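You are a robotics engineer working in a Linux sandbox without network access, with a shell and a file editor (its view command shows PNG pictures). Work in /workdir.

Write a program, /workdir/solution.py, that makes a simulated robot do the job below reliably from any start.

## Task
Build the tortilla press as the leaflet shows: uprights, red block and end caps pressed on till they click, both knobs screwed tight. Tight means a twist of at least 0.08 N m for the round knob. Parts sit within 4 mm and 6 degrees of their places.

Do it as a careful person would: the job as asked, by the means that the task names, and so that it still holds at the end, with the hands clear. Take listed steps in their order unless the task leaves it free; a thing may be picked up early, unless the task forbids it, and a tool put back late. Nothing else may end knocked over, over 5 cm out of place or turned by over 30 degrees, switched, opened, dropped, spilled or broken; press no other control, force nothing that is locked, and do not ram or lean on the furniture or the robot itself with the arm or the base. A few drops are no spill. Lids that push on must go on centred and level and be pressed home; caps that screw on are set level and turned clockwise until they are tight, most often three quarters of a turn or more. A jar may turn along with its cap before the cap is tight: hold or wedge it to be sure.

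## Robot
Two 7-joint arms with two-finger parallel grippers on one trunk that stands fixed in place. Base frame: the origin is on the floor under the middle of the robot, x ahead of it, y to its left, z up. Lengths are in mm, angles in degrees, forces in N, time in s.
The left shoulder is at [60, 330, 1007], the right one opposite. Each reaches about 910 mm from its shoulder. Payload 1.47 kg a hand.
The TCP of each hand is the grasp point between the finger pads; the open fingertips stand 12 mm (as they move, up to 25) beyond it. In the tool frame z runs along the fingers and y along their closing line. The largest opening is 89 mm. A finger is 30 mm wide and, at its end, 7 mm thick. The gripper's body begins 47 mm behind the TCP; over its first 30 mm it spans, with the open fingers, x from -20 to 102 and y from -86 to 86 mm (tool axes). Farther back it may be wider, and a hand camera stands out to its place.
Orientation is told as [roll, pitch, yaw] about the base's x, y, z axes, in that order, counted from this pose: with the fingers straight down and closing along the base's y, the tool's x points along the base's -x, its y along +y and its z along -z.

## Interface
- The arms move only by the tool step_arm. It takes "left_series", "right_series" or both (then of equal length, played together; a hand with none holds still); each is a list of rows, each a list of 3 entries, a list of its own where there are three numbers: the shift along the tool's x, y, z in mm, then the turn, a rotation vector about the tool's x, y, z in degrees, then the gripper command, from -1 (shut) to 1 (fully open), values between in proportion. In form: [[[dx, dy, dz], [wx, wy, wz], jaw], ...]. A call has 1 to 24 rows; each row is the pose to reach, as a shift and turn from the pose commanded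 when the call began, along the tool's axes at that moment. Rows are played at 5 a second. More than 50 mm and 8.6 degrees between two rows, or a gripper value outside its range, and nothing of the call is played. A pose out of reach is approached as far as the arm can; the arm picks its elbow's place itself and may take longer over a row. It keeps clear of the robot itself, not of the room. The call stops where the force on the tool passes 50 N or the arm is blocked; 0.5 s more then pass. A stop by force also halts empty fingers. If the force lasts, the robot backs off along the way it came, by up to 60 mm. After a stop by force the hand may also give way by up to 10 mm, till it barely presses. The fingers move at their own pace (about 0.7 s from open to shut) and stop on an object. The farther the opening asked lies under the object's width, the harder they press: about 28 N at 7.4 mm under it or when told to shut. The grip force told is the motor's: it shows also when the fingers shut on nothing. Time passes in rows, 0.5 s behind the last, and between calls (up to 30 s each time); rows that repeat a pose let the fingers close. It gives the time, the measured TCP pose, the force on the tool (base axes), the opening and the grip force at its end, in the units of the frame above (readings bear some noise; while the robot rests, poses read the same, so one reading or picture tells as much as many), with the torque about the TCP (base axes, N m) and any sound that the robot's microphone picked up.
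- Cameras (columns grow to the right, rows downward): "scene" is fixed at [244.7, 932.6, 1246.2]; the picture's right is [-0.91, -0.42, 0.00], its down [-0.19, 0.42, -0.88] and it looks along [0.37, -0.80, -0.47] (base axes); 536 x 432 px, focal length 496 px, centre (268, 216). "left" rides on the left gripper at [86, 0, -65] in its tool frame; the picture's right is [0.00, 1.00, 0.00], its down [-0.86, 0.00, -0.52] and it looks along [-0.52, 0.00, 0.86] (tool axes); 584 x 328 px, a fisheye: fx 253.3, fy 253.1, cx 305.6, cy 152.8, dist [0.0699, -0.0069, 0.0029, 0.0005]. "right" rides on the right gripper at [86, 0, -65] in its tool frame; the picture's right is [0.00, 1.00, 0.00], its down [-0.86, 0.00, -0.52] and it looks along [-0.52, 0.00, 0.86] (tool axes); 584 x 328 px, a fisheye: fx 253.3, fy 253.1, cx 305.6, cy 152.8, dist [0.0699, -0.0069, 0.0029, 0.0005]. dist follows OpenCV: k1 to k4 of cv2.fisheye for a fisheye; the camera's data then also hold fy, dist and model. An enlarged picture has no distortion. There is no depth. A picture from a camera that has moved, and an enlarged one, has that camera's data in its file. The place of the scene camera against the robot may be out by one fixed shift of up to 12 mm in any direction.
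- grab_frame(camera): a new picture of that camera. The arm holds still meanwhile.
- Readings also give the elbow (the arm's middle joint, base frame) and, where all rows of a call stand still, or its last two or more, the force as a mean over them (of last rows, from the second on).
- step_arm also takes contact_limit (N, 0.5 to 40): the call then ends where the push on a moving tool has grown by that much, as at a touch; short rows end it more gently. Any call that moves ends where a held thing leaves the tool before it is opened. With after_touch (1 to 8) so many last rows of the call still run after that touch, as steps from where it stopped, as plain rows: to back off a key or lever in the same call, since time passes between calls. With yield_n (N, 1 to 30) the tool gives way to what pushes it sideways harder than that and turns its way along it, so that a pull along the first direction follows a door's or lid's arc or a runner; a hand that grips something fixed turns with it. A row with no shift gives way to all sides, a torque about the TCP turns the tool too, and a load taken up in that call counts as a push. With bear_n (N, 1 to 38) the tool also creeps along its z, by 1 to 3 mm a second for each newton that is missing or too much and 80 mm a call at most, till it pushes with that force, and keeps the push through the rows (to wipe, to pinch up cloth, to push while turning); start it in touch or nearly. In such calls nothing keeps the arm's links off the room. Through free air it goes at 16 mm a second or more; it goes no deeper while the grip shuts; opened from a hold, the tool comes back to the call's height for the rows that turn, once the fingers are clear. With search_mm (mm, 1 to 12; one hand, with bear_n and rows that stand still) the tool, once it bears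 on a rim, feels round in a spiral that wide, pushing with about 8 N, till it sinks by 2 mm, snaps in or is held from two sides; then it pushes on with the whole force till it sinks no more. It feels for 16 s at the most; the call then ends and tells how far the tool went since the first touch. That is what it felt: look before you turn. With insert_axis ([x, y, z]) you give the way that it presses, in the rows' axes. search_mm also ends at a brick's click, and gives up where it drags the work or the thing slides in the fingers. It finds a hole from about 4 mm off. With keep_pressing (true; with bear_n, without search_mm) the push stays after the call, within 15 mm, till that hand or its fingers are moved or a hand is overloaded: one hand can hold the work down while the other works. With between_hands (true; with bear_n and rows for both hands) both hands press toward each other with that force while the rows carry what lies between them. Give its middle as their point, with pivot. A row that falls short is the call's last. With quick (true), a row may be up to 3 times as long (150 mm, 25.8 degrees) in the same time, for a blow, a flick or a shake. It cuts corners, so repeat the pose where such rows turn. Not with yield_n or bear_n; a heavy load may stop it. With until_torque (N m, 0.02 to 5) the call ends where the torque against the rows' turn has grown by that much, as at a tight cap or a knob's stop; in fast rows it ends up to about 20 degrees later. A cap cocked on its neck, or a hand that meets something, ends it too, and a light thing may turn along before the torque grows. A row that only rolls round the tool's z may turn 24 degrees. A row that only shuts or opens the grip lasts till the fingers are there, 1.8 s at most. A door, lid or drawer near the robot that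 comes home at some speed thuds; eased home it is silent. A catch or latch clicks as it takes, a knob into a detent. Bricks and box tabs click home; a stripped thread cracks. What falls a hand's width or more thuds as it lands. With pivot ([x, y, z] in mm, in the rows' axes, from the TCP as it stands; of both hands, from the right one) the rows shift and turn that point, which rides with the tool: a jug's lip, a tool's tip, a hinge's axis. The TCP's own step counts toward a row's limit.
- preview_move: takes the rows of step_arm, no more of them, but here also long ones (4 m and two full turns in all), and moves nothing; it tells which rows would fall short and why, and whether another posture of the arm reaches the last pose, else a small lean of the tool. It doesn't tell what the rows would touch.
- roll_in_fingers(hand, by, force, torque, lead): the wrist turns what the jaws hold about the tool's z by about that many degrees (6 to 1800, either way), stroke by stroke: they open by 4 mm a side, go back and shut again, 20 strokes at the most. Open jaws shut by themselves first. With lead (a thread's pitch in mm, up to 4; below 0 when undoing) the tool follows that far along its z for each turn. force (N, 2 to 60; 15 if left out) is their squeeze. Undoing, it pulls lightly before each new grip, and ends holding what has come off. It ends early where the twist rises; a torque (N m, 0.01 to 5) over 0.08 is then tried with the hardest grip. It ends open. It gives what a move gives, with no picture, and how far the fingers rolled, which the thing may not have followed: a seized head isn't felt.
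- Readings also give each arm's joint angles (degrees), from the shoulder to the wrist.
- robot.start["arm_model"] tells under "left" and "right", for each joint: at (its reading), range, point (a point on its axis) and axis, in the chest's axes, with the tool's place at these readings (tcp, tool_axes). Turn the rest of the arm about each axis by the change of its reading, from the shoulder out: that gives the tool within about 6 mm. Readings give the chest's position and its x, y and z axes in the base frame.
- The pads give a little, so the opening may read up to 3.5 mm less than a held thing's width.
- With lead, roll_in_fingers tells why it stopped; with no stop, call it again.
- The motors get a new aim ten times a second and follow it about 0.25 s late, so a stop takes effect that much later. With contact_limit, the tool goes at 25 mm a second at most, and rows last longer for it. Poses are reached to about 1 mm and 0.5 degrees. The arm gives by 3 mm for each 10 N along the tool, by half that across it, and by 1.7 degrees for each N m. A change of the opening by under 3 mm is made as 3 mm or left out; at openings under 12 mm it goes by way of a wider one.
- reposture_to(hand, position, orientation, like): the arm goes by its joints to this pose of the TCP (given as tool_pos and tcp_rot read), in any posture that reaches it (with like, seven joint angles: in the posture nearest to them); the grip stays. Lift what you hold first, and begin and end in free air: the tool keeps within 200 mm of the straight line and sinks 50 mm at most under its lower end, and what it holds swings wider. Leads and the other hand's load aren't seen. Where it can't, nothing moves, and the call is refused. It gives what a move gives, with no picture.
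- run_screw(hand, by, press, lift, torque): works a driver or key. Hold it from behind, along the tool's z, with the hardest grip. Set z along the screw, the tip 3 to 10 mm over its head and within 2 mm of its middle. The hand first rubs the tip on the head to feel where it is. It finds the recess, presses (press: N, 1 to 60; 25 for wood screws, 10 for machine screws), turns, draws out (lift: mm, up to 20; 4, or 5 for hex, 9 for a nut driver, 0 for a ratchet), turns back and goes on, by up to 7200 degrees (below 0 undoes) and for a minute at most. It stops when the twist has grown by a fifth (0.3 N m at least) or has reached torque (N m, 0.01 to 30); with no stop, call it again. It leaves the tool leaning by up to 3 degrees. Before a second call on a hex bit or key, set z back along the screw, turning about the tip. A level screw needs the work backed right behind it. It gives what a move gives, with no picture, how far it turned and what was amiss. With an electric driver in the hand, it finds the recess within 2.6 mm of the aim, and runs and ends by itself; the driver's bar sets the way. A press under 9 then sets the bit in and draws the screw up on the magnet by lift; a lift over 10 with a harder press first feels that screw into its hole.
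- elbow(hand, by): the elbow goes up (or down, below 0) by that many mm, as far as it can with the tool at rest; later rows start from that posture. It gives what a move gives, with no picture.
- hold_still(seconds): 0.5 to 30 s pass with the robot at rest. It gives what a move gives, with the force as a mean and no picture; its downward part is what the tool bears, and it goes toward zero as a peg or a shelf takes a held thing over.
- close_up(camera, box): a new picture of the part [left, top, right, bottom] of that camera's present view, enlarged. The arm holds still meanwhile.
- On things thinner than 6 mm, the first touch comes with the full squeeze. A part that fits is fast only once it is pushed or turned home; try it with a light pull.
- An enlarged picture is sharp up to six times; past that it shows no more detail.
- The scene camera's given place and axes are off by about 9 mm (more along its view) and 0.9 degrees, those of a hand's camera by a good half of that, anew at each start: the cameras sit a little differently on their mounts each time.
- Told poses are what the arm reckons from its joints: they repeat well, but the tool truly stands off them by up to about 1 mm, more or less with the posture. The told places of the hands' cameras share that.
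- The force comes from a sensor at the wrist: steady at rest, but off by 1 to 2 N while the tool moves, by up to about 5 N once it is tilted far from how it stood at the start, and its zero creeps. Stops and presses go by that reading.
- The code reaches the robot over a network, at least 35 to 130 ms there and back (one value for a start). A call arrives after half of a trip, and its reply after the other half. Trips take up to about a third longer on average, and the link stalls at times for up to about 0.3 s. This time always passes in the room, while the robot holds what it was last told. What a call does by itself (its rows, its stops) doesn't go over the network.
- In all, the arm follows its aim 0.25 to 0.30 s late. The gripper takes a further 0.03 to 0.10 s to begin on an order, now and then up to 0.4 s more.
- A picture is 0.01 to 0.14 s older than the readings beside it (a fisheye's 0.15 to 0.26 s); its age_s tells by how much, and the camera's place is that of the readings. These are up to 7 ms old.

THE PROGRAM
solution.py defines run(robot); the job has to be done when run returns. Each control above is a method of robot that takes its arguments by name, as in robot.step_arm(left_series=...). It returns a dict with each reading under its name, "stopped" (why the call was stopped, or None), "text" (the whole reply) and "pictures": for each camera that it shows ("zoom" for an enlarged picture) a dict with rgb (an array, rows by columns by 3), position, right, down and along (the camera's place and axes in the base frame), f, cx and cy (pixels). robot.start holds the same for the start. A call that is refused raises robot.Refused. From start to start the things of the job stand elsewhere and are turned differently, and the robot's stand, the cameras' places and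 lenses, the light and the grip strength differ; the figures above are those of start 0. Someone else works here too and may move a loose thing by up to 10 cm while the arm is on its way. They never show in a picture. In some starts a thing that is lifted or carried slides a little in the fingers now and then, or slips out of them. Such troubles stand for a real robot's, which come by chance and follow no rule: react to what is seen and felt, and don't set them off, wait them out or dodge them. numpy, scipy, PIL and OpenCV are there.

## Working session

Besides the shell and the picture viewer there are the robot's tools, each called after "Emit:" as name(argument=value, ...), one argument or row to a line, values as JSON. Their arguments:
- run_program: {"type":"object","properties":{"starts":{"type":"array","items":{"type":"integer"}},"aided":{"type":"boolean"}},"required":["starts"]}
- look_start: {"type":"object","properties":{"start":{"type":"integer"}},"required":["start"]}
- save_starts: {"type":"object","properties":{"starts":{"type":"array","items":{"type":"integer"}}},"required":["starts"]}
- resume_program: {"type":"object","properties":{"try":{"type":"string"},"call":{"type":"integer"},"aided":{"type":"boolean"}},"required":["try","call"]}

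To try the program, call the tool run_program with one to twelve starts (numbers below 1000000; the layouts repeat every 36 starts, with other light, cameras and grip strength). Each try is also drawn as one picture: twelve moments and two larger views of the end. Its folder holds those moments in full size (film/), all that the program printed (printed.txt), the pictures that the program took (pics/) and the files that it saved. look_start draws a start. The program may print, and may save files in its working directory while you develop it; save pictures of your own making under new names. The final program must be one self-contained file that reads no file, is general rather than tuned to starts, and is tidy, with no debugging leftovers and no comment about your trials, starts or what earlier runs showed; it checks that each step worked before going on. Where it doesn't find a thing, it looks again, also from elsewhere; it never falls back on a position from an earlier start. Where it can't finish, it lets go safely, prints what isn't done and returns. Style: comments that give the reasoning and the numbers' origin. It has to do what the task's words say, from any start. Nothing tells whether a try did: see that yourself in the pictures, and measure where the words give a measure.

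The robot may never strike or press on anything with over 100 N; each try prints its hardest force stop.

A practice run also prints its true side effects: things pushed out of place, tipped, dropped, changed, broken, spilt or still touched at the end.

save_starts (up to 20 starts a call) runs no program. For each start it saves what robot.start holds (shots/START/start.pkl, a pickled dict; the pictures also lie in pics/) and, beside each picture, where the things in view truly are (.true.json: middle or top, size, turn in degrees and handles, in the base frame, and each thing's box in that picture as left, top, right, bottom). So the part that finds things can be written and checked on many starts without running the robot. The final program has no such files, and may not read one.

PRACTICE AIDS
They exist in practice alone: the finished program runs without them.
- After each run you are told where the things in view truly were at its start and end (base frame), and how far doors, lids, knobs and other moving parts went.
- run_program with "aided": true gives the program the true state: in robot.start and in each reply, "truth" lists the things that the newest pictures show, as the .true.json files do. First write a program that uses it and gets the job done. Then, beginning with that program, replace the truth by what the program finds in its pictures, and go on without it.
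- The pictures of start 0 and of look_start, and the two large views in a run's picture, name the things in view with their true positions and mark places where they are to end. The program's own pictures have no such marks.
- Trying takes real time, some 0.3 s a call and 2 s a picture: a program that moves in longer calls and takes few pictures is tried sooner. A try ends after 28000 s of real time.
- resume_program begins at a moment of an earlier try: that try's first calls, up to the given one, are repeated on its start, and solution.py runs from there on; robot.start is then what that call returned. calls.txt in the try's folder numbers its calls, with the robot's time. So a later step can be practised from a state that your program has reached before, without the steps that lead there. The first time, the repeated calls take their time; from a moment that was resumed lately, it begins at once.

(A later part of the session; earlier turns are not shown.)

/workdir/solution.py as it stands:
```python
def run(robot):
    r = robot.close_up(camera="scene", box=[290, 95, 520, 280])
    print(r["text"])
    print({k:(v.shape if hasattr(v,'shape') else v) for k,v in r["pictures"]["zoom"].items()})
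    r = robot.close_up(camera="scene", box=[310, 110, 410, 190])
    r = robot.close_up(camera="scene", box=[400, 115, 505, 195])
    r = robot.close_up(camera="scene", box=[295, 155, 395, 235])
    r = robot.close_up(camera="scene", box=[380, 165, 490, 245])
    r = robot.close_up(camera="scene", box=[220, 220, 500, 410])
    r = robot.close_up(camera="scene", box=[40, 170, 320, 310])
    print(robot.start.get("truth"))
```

View /workdir/runs/003_start1/pics/001_zoom.png

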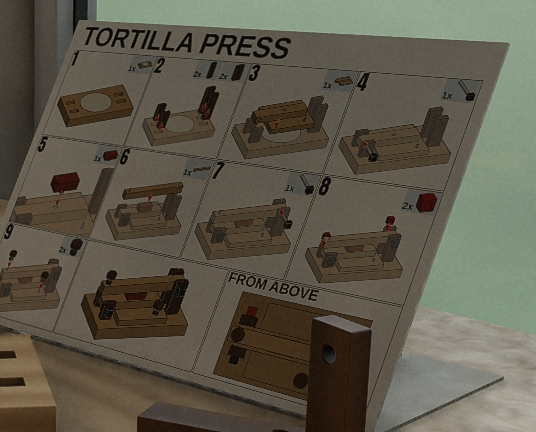

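View /workdir/runs/003_start1/pics/006_zoom.png

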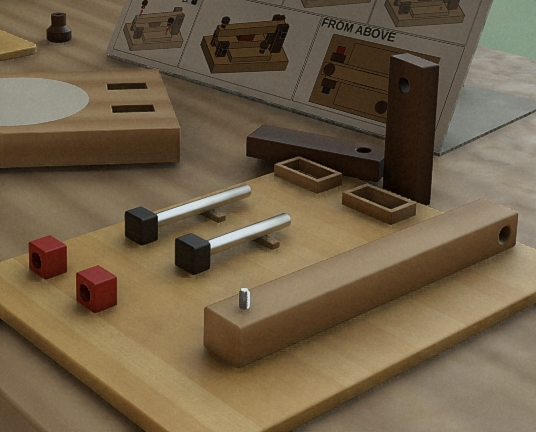

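View /workdir/runs/003_start1/film.png

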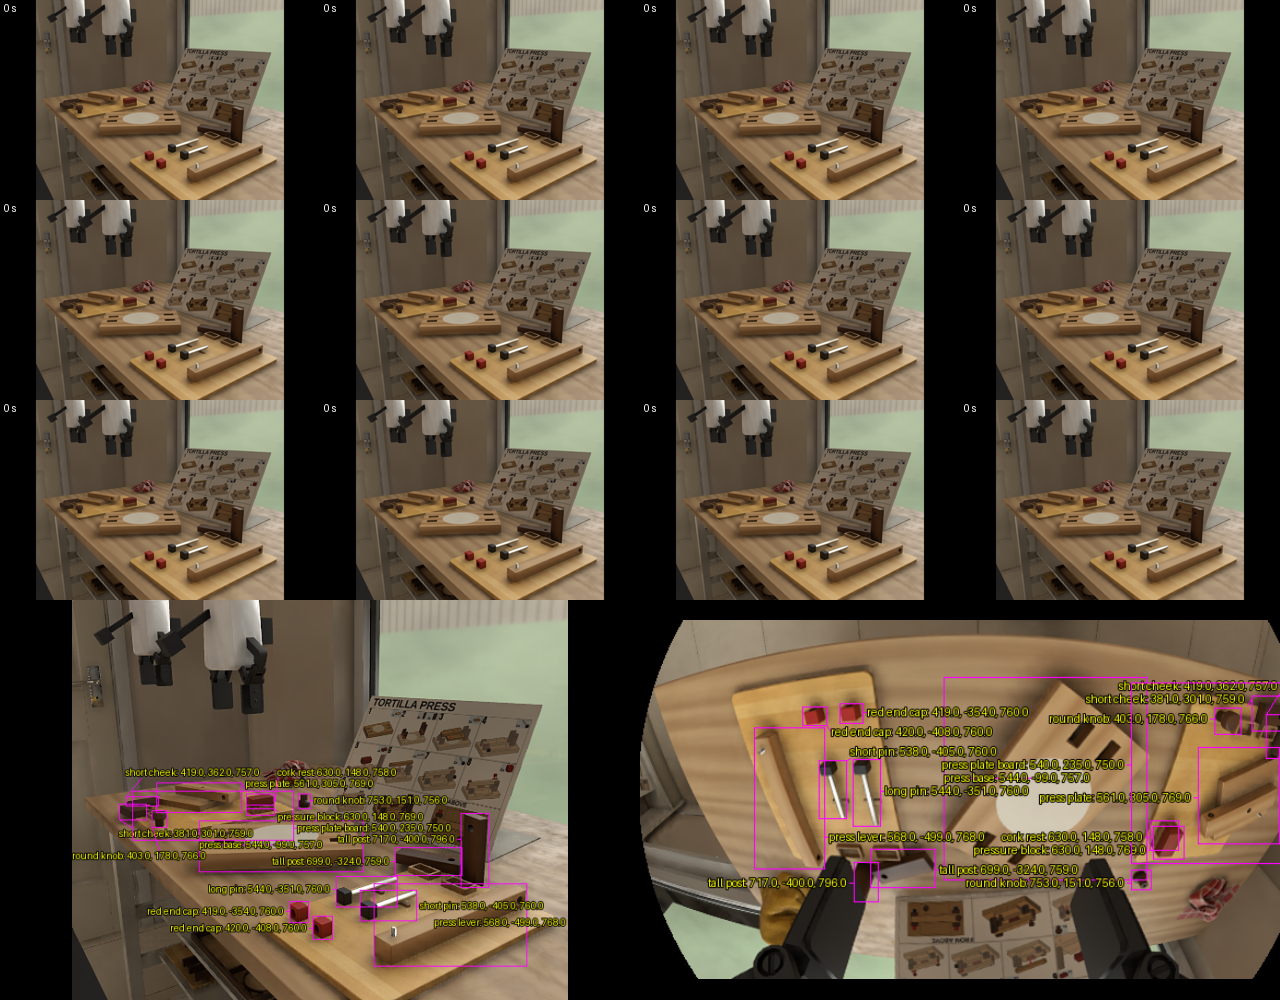

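```bash
mkdir -p /workdir/dev; cd /workdir; cat > dev/lib0.py <<'EOF'
import numpy as np
from scipy.spatial.transform import Rotation as Rot
R0 = np.diag([-1.0, 1.0, -1.0])
def rpy2R(rpy):
    return Rot.from_euler("xyz", rpy, degrees=True).as_matrix() @ R0
def R2rpy(R):
    return Rot.from_matrix(R @ R0.T).as_euler("xyz", degrees=True)
class Bot:
    def __init__(s, robot):
        s.r = robot; s.last = robot.start
        s.jaw = {"left": 1.0, "right": 1.0}
    def pose(s, h):
        return np.array(s.last[h + "_tool_pos"]), rpy2R(s.last[h + "_tcp_rot"])
    def move(s, h, p, R, jaw=None, step=45, **kw):
        if jaw is not None: s.jaw[h] = jaw
        while True:
            p0, R0_ = s.pose(h)
            d = R0_.T @ (np.array(p) - p0); w = Rot.from_matrix(R0_.T @ R).as_rotvec(degrees=True)
            n = max(1, int(np.ceil(max(np.linalg.norm(d) / step, np.linalg.norm(w) / 8))))
            rows = [[list(d * k / n), list(w * k / n), s.jaw[h]] for k in range(1, min(n, 24) + 1)]
            s.last = s.r.step_arm(**{h + "_series": rows}, **kw)
            if n <= 24 or s.last["stopped"]: return s.last
EOF
cat dev/lib0.py > solution.py; cat >> solution.py <<'EOF'
def run(robot):
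    b = Bot(robot)
    r = b.move("left", [400, 330, 1080], rpy2R([0, 0, 0]))
    r = b.move("right", [680, -90, 1000], rpy2R([0, -25, 0]))
    print(r["text"]); print(r["pictures"].keys())
    r = robot.grab_frame(camera="right")
    print(r["text"])
    for box in ([150,0,450,200],[150,100,450,300],[200,50,300,120],[300,50,400,120]):
        r = robot.close_up(camera="right", box=box)
        print(r["text"])
        print({k:(v.shape if k=='rgb' else v) for k,v in r["pictures"]["zoom"].items()})
EOF
```

```text
(no output)
```

Emit:
run_program(
  starts=[1],
)

```text
start 1: the program ran to its end; ended at 4 s after 7 calls; force stops 0; side effects: none; picture: runs/004_start1/film.png
truly, at the start (base frame, mm): press base middle [544.0, -99.0, 757.0], turned 149.0 degrees; press plate middle [561.0, 305.0, 769.0], turned 113.0 degrees; press lever middle [568.0, -499.0, 768.0], turned 1.0 degrees; long pin middle [544.0, -351.0, 760.0], turned -89.0 degrees; short pin middle [538.0, -405.0, 760.0], turned -89.0 degrees; short cheek middle [419.0, 362.0, 757.0], turned -94.0 degrees; short cheek middle [381.0, 301.0, 759.0], turned -173.0 degrees; tall post middle [699.0, -324.0, 759.0], turned 24.0 degrees; tall post middle [717.0, -400.0, 796.0], turned -100.0 degrees; pressure block middle [630.0, 148.0, 769.0], turned 0.0 degrees; red end cap middle [419.0, -354.0, 760.0], turned -89.0 degrees; red end cap middle [420.0, -408.0, 760.0], turned -89.0 degrees; round knob middle [403.0, 178.0, 766.0], turned -68.0 degrees; round knob middle [753.0, 151.0, 756.0], turned -76.0 degrees; press plate board middle [540.0, 235.0, 750.0], turned -90.0 degrees; cork rest middle [630.0, 148.0, 758.0], turned -90.0 degrees
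truly, at the end (base frame, mm): press base middle [544.0, -99.0, 757.0], turned 149.0 degrees; press plate middle [561.0, 305.0, 769.0], turned 113.0 degrees; press lever middle [568.0, -499.0, 768.0], turned 1.0 degrees; long pin middle [544.0, -351.0, 760.0], turned -89.0 degrees; short pin middle [538.0, -405.0, 760.0], turned -89.0 degrees; short cheek middle [419.0, 362.0, 757.0], turned -94.0 degrees; short cheek middle [381.0, 301.0, 759.0], turned -173.0 degrees; tall post middle [699.0, -324.0, 759.0], turned 24.0 degrees; tall post middle [717.0, -400.0, 796.0], turned -100.0 degrees; pressure block middle [630.0, 148.0, 769.0], turned 0.0 degrees; red end cap middle [419.0, -354.0, 760.0], turned -89.0 degrees; red end cap middle [420.0, -408.0, 760.0], turned -89.0 degrees; round knob middle [403.0, 178.0, 766.0], turned -68.0 degrees; round knob middle [753.0, 151.0, 756.0], turned -76.0 degrees; press leaflet middle [876.0, -139.0, 873.0], turned -83.0 degrees; cork rest middle [630.0, 148.0, 758.0], turned -90.0 degrees
t: 3.5
left_tool_pos: [400.1, 330.0, 1079.8]
left_tcp_rot: [0.0, -0.1, 0.0]
left_contact_force: [0.1, 0.0, 0.0]
left_torque: [0.0, 0.01, 0.0]
left_opening: 88.8
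left_finger_force: 0.1
left_joint angles: [31.8, -30.1, -23.8, 123.7, -11.7, 84.3, -167.9]
left_elbow: [-18.0, 403.0, 1284.9]
right_tool_pos: [680.3, -89.9, 999.7]
right_tcp_rot: [-0.4, -24.8, 0.1]
right_contact_force: [0.3, 0.0, -0.1]
right_torque: [0.01, 0.02, 0.02]
right_opening: 88.8
right_finger_force: 0.0
right_joint angles: [66.5, 31.4, -53.8, 91.7, 21.6, 46.1, -169.8]
right_elbow: [170.0, -183.0, 1241.0]
right joints allow a turn about the tool's z of: [360.0, -10.0]
chest position: [0.1, -0.0, 1007.1]
chest axes: [[1.0, 0.0001, -0.0001], [-0.0001, 1.0, 0.0], [0.0001, 0.0, 1.0]]
dict_keys([])
taken
1.57 times; it has an f, cx and cy of its own
{'position': array([ 574.8,  -89.7, 1022.8]), 'right': array([-1.0e-04,  1.0e+00, -2.5e-03]), 'down': array([0.5588, 0.0021, 0.8292]), 'along': array([ 0.8292, -0.0013, -0.5588]), 'f': 396.5, 'cx': 305.4, 'cy': 400.4, 'age_s': 0.199, 'rgb': (584, 584, 3)}
1.58 times; it has an f, cx and cy of its own
{'position': array([ 575.,  -90., 1023.]), 'right': array([ 3.0e-04,  1.0e+00, -1.4e-03]), 'down': array([0.558 , 0.001 , 0.8298]), 'along': array([ 0.8298, -0.0011, -0.558 ]), 'f': 400.3, 'cx': 305.4, 'cy': 194.3, 'age_s': 0.192, 'rgb': (584, 584, 3)}
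5.28 times; it has an f, cx and cy of its own
{'position': array([ 575.1,  -90.4, 1023.2]), 'right': array([ 3.e-04,  1.e+00, -9.e-04]), 'down': array([5.574e-01, 5.000e-04, 8.303e-01]), 'along': array([ 8.303e-01, -8.000e-04, -5.574e-01]), 'f': 1337.7, 'cx': 613.3, 'cy': 677.6, 'age_s': 0.185, 'rgb': (584, 584, 3)}
5.38 times; it has an f, cx and cy of its own
{'position': array([ 575.1,  -90.5, 1023.1]), 'right': array([ 4.e-04,  1.e+00, -8.e-04]), 'down': array([5.573e-01, 4.000e-04, 8.303e-01]), 'along': array([ 8.303e-01, -8.000e-04, -5.573e-01]), 'f': 1361.6, 'cx': 31.1, 'cy': 681.6, 'age_s': 0.202, 'rgb': (584, 584, 3)}
```

```bash
cd /workdir; ls runs/004_start1/pics; cat > dev/mont.py <<'EOF'
import sys
from PIL import Image, ImageDraw
# usage: mont.py out cols scale rot files...
out, cols, scale, rot = sys.argv[1], int(sys.argv[2]), float(sys.argv[3]), int(sys.argv[4])
ims = []
for f in sys.argv[5:]:
    im = Image.open(f).convert("RGB")
    if rot: im = im.rotate(rot, expand=True)
    im = im.resize((int(im.width*scale), int(im.height*scale)), Image.LANCZOS)
    ImageDraw.Draw(im).text((3,3), "/".join(f.split("/")[-3:]).replace("/pics","").replace(".png",""), fill=(255,255,0))
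    ims.append(im)
w = max(i.width for i in ims); h = max(i.height for i in ims)
rows = (len(ims)+cols-1)//cols
M = Image.new("RGB", (w*cols, h*rows))
for k, i in enumerate(ims): M.paste(i, (w*(k%cols), h*(k//cols)))
M.save(out)
EOF
python3 dev/mont.py /tmp/m.png 3 0.8 180 runs/004_start1/pics/00[1-9]*.png
```

```text
000_left.json
000_left.png
000_right.json
000_right.png
000_scene.json
000_scene.png
003_right.json
003_right.png
004_zoom.json
004_zoom.png
005_zoom.json
005_zoom.png
006_zoom.json
006_zoom.png
007_zoom.json
007_zoom.png
```

View /tmp/m.png

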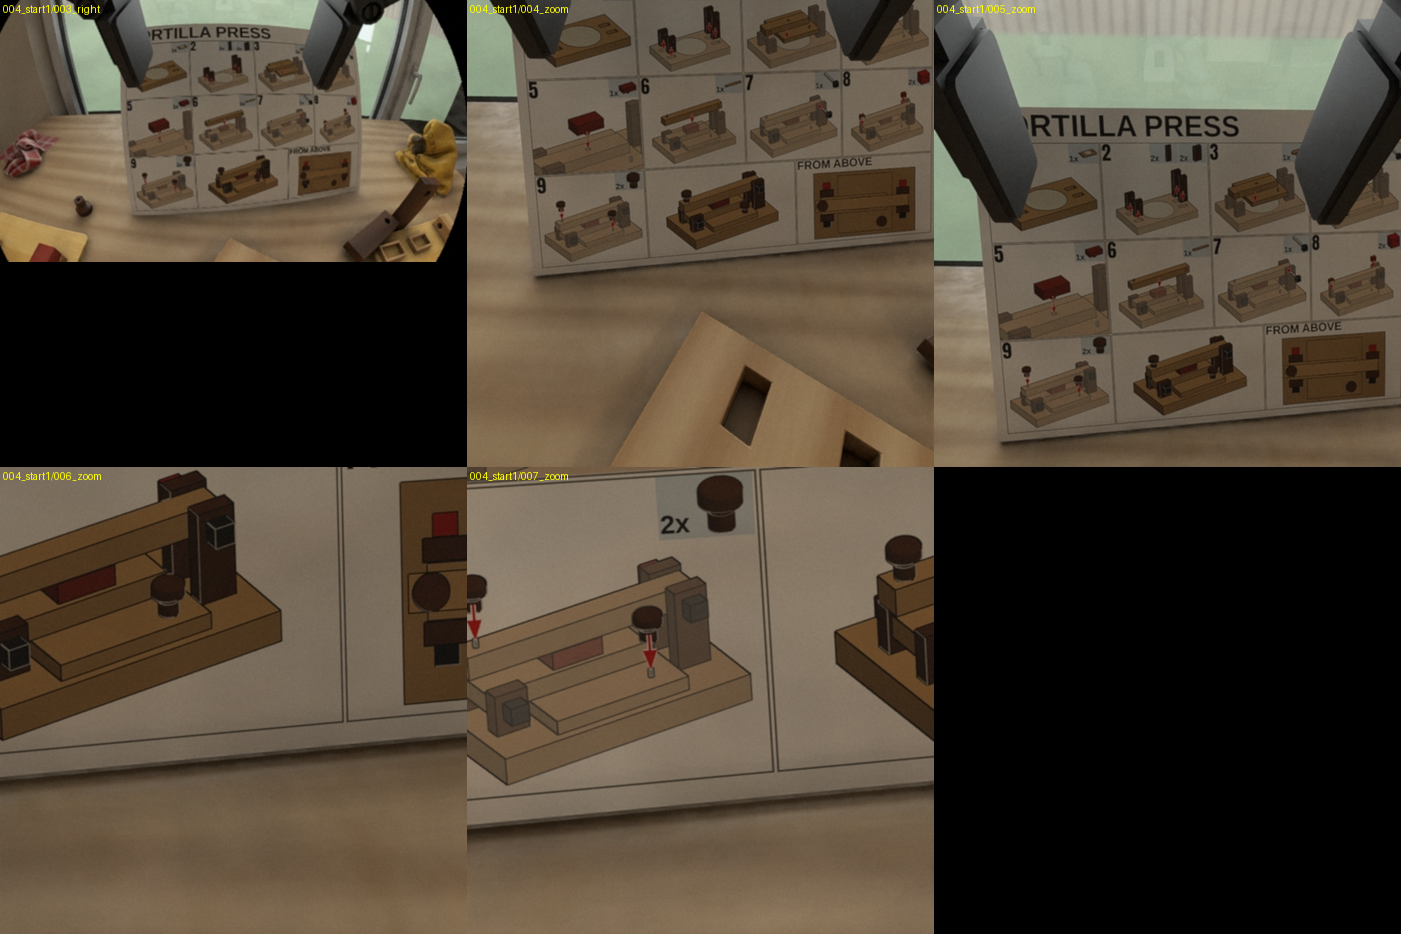

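```bash
cd /workdir; cat dev/lib0.py > solution.py; cat >> solution.py <<'EOF'
def run(robot):
    b = Bot(robot)
    r = b.move("left", [400, 330, 1080], rpy2R([0, 0, 0]))
    r = b.move("right", [680, -90, 1000], rpy2R([0, -25, 0]))
    def cu(x, y, s=42):
        u, v = 584 - x / 0.8, 328 - y / 0.8
        robot.close_up(camera="right", box=[int(u - s), int(v - s), int(u + s), int(v + s)])
    for x, y in [(160,125),(222,122),(285,120),(335,118),(165,182),(243,180),(322,172)]: cu(x, y)
    r = b.move("right", [680, -90, 1040], rpy2R([0, -42, 0]))
    r = robot.grab_frame(camera="right")
    for x, y in [(160,135),(222,132),(285,130),(335,130)]: cu(x, y)
EOF
```

```text
(no output)
```

Emit:
run_program(
  starts=[1],
  aided=true,
)

```text
start 1: the program ran to its end; ended at 5 s after 15 calls; force stops 0; side effects: none; picture: runs/005_start1/film.png
truly, at the start (base frame, mm): press base middle [544.0, -99.0, 757.0], turned 149.0 degrees; press plate middle [561.0, 305.0, 769.0], turned 113.0 degrees; press lever middle [568.0, -499.0, 768.0], turned 1.0 degrees; long pin middle [544.0, -351.0, 760.0], turned -89.0 degrees; short pin middle [538.0, -405.0, 760.0], turned -89.0 degrees; short cheek middle [419.0, 362.0, 757.0], turned -94.0 degrees; short cheek middle [381.0, 301.0, 759.0], turned -173.0 degrees; tall post middle [699.0, -324.0, 759.0], turned 24.0 degrees; tall post middle [717.0, -400.0, 796.0], turned -100.0 degrees; pressure block middle [630.0, 148.0, 769.0], turned 0.0 degrees; red end cap middle [419.0, -354.0, 760.0], turned -89.0 degrees; red end cap middle [420.0, -408.0, 760.0], turned -89.0 degrees; round knob middle [403.0, 178.0, 766.0], turned -68.0 degrees; round knob middle [753.0, 151.0, 756.0], turned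 -76.0 degrees; press plate board middle [540.0, 235.0, 750.0], turned -90.0 degrees; cork rest middle [630.0, 148.0, 758.0], turned -90.0 degrees
truly, at the end (base frame, mm): press base middle [544.0, -99.0, 757.0], turned 149.0 degrees; press plate middle [561.0, 305.0, 769.0], turned 113.0 degrees; press lever middle [568.0, -499.0, 768.0], turned 1.0 degrees; long pin middle [544.0, -351.0, 760.0], turned -89.0 degrees; short pin middle [538.0, -405.0, 760.0], turned -89.0 degrees; short cheek middle [419.0, 362.0, 757.0], turned -94.0 degrees; short cheek middle [381.0, 301.0, 759.0], turned -173.0 degrees; tall post middle [699.0, -324.0, 759.0], turned 24.0 degrees; tall post middle [717.0, -400.0, 796.0], turned -100.0 degrees; pressure block middle [630.0, 148.0, 769.0], turned 0.0 degrees; red end cap middle [419.0, -354.0, 760.0], turned -89.0 degrees; red end cap middle [420.0, -408.0, 760.0], turned -89.0 degrees; round knob middle [403.0, 178.0, 766.0], turned -68.0 degrees; round knob middle [753.0, 151.0, 756.0], turned -76.0 degrees; press leaflet middle [876.0, -139.0, 873.0], turned -83.0 degrees; cork rest middle [630.0, 148.0, 758.0], turned -90.0 degrees
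```

```bash
cd /workdir; d=$(ls -d runs/* | tail -1); f=($(ls $d/pics/*zoom.png)); python3 - "${f[@]}" <<'EOF'
import sys, numpy as np
from PIL import Image
fs=sys.argv[1:]
fs=fs[7:]+fs[:7]
ims=[Image.fromarray((255*(np.asarray(Image.open(f).convert('RGB').rotate(180))/255.)**0.6).astype('uint8')) for f in fs]
for k,grp in enumerate([ims[:6],ims[6:]]):
    M=Image.new('RGB',(584*3,584*2))
    for i,im in enumerate(grp): M.paste(im,(584*(i%3),584*(i//3)))
    M.save(f'/tmp/leaf{k}.png')
EOF
```

```text
(no output)
```

View /tmp/leaf0.png

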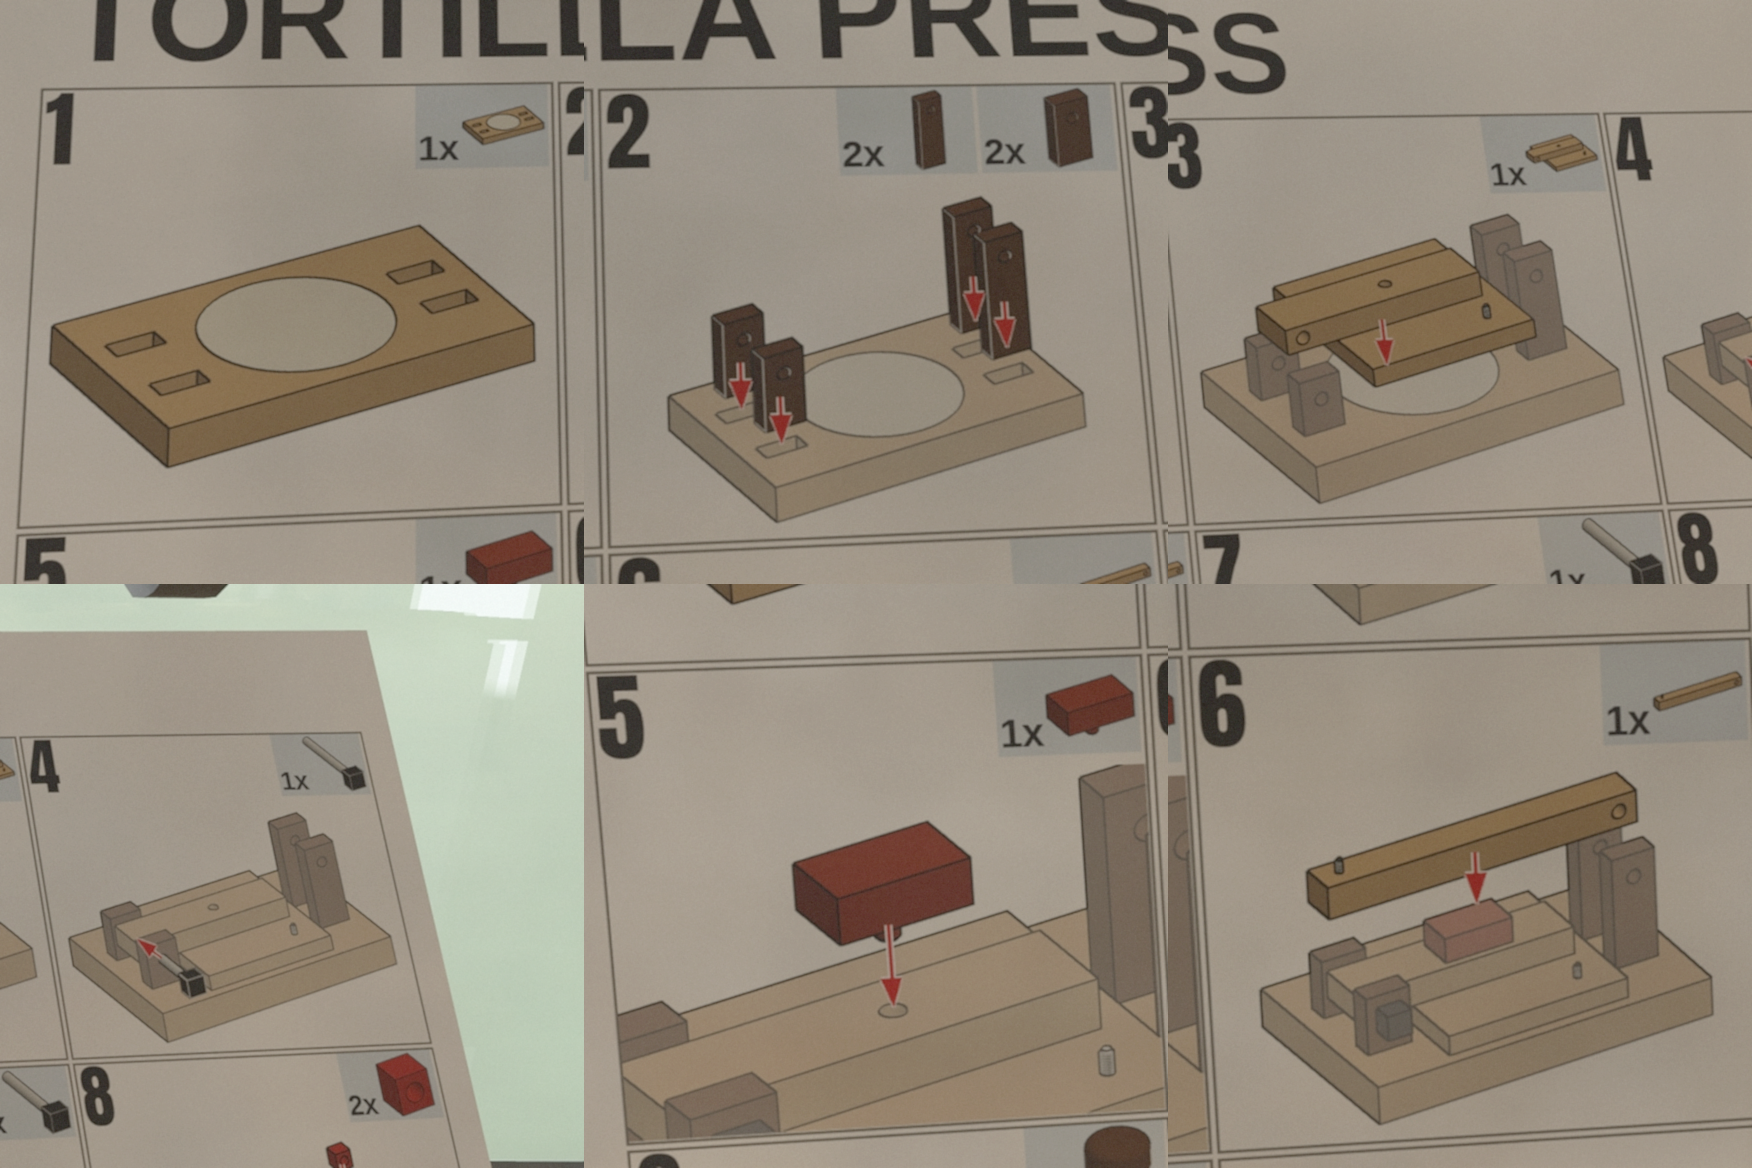

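View /tmp/leaf1.png

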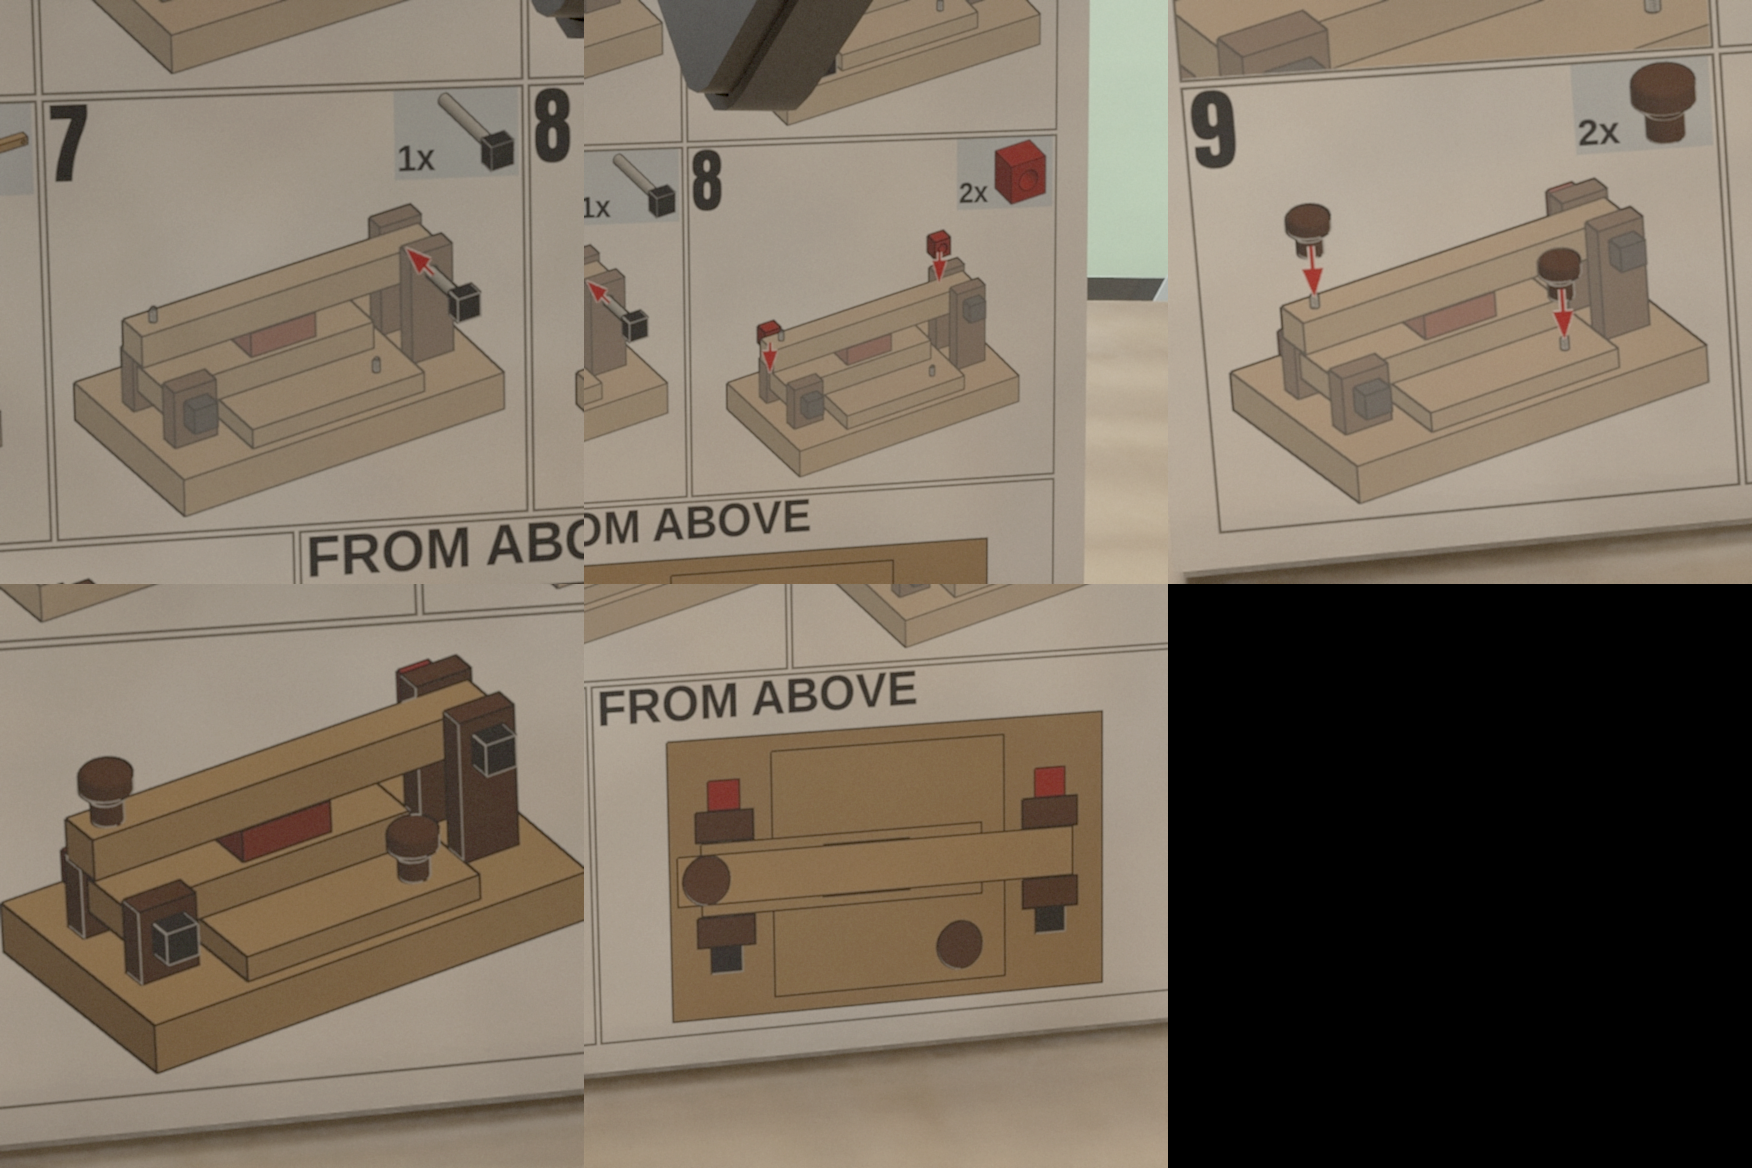

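```bash
cd /workdir; cp /tmp/leaf0.png /tmp/leaf1.png dev/
python3 dev/mont.py /tmp/m.png 4 0.85 0 $(for i in 0 1 2 3 4 5 6 7 8 9 10 11; do echo shots/$i/pics/000_scene.png; done); python3 dev/mont.py /tmp/m2.png 3 1 180 $(for i in 0 1 2 3 4 5 6 7 8 9 10 11; do echo shots/$i/pics/000_left.png; done)
```

```text
(no output)
```

View /tmp/m.png

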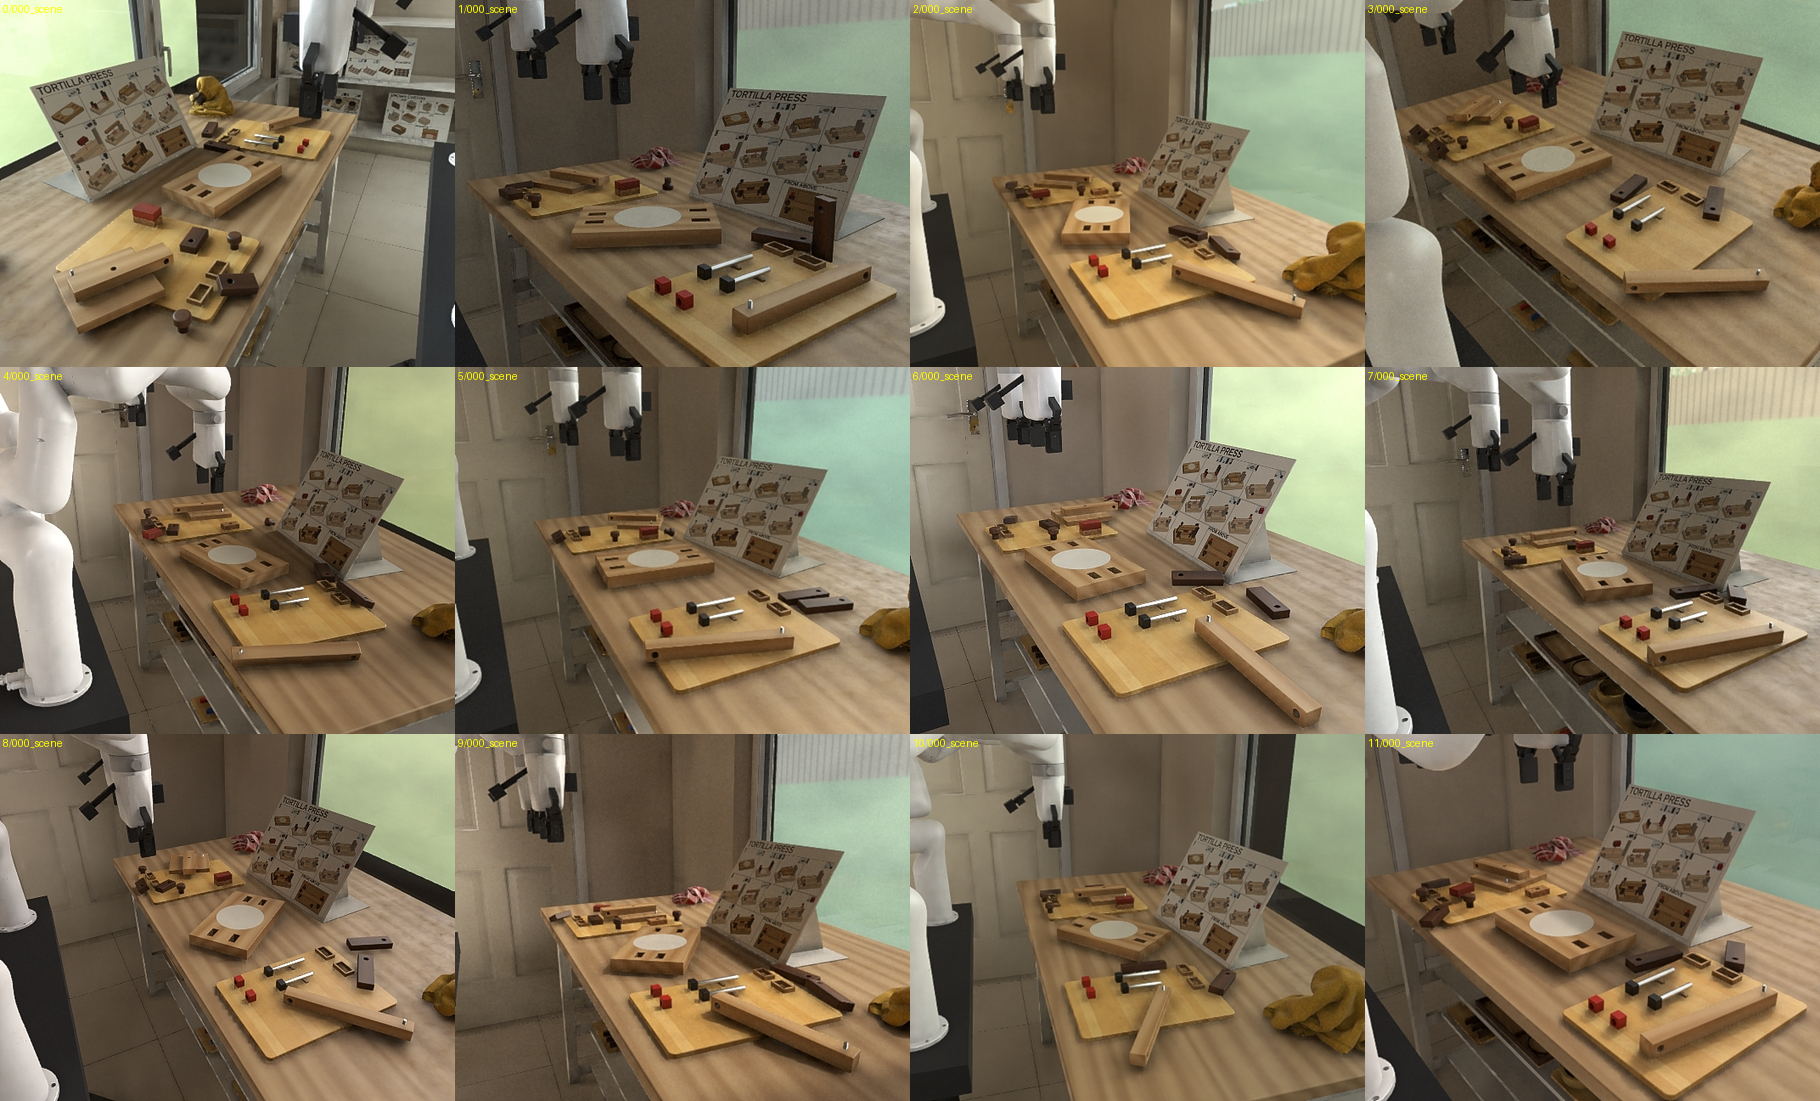

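View /tmp/m2.png

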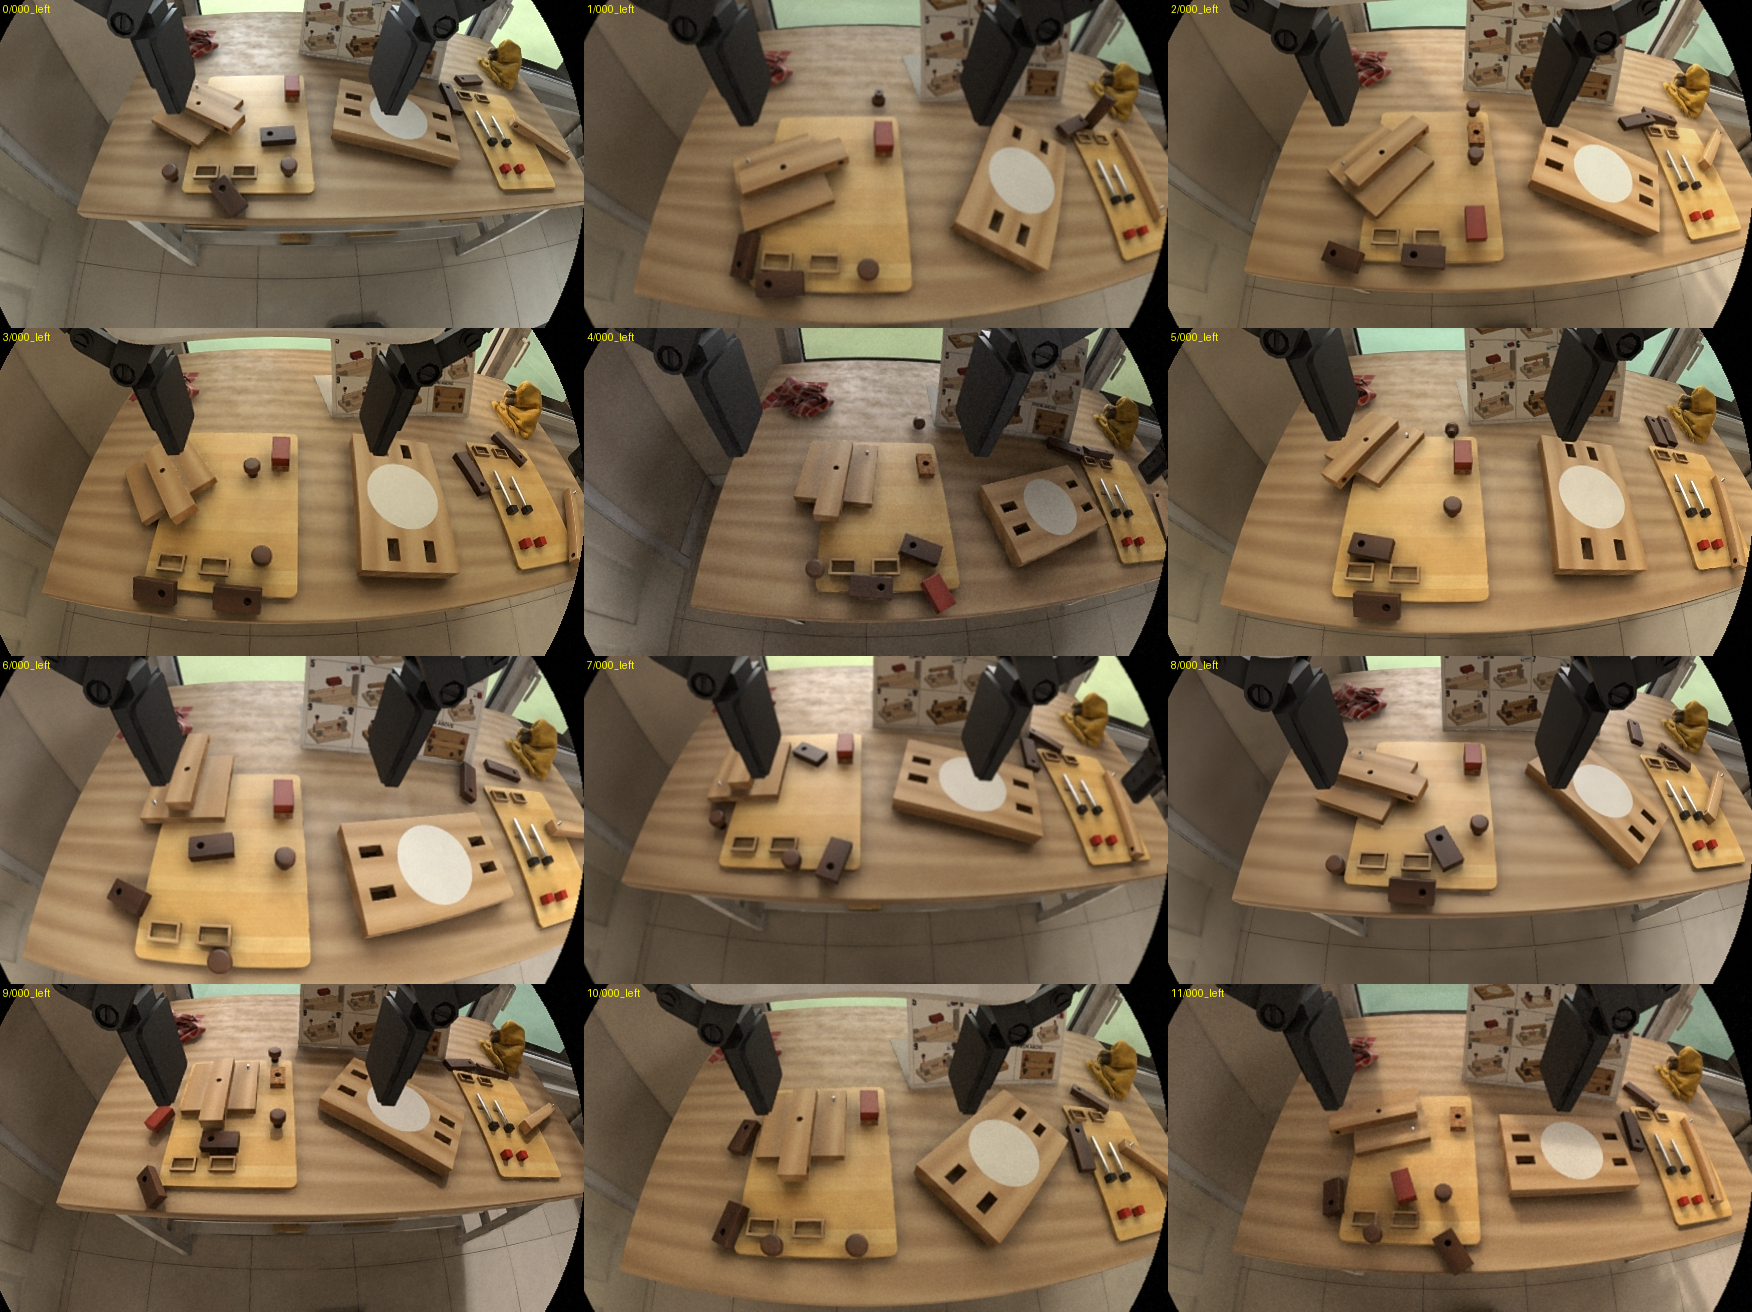

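Emit:
save_starts(
  starts=[12,13,14,15,16,17,18,19,20,21,22,23],
)

```text
shots/12: start.pkl, pics/000_scene.true.json, pics/000_right.true.json, pics/000_left.true.json
shots/13: start.pkl, pics/000_scene.true.json, pics/000_right.true.json, pics/000_left.true.json
shots/14: start.pkl, pics/000_scene.true.json, pics/000_right.true.json, pics/000_left.true.json
shots/15: start.pkl, pics/000_scene.true.json, pics/000_right.true.json, pics/000_left.true.json
shots/16: start.pkl, pics/000_scene.true.json, pics/000_right.true.json, pics/000_left.true.json
shots/17: start.pkl, pics/000_scene.true.json, pics/000_right.true.json, pics/000_left.true.json
shots/18: start.pkl, pics/000_scene.true.json, pics/000_right.true.json, pics/000_left.true.json
shots/19: start.pkl, pics/000_scene.true.json, pics/000_right.true.json, pics/000_left.true.json
shots/20: start.pkl, pics/000_scene.true.json, pics/000_right.true.json, pics/000_left.true.json
shots/21: start.pkl, pics/000_scene.true.json, pics/000_right.true.json, pics/000_left.true.json
shots/22: start.pkl, pics/000_scene.true.json, pics/000_right.true.json, pics/000_left.true.json
shots/23: start.pkl, pics/000_scene.true.json, pics/000_right.true.json, pics/000_left.true.json
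```

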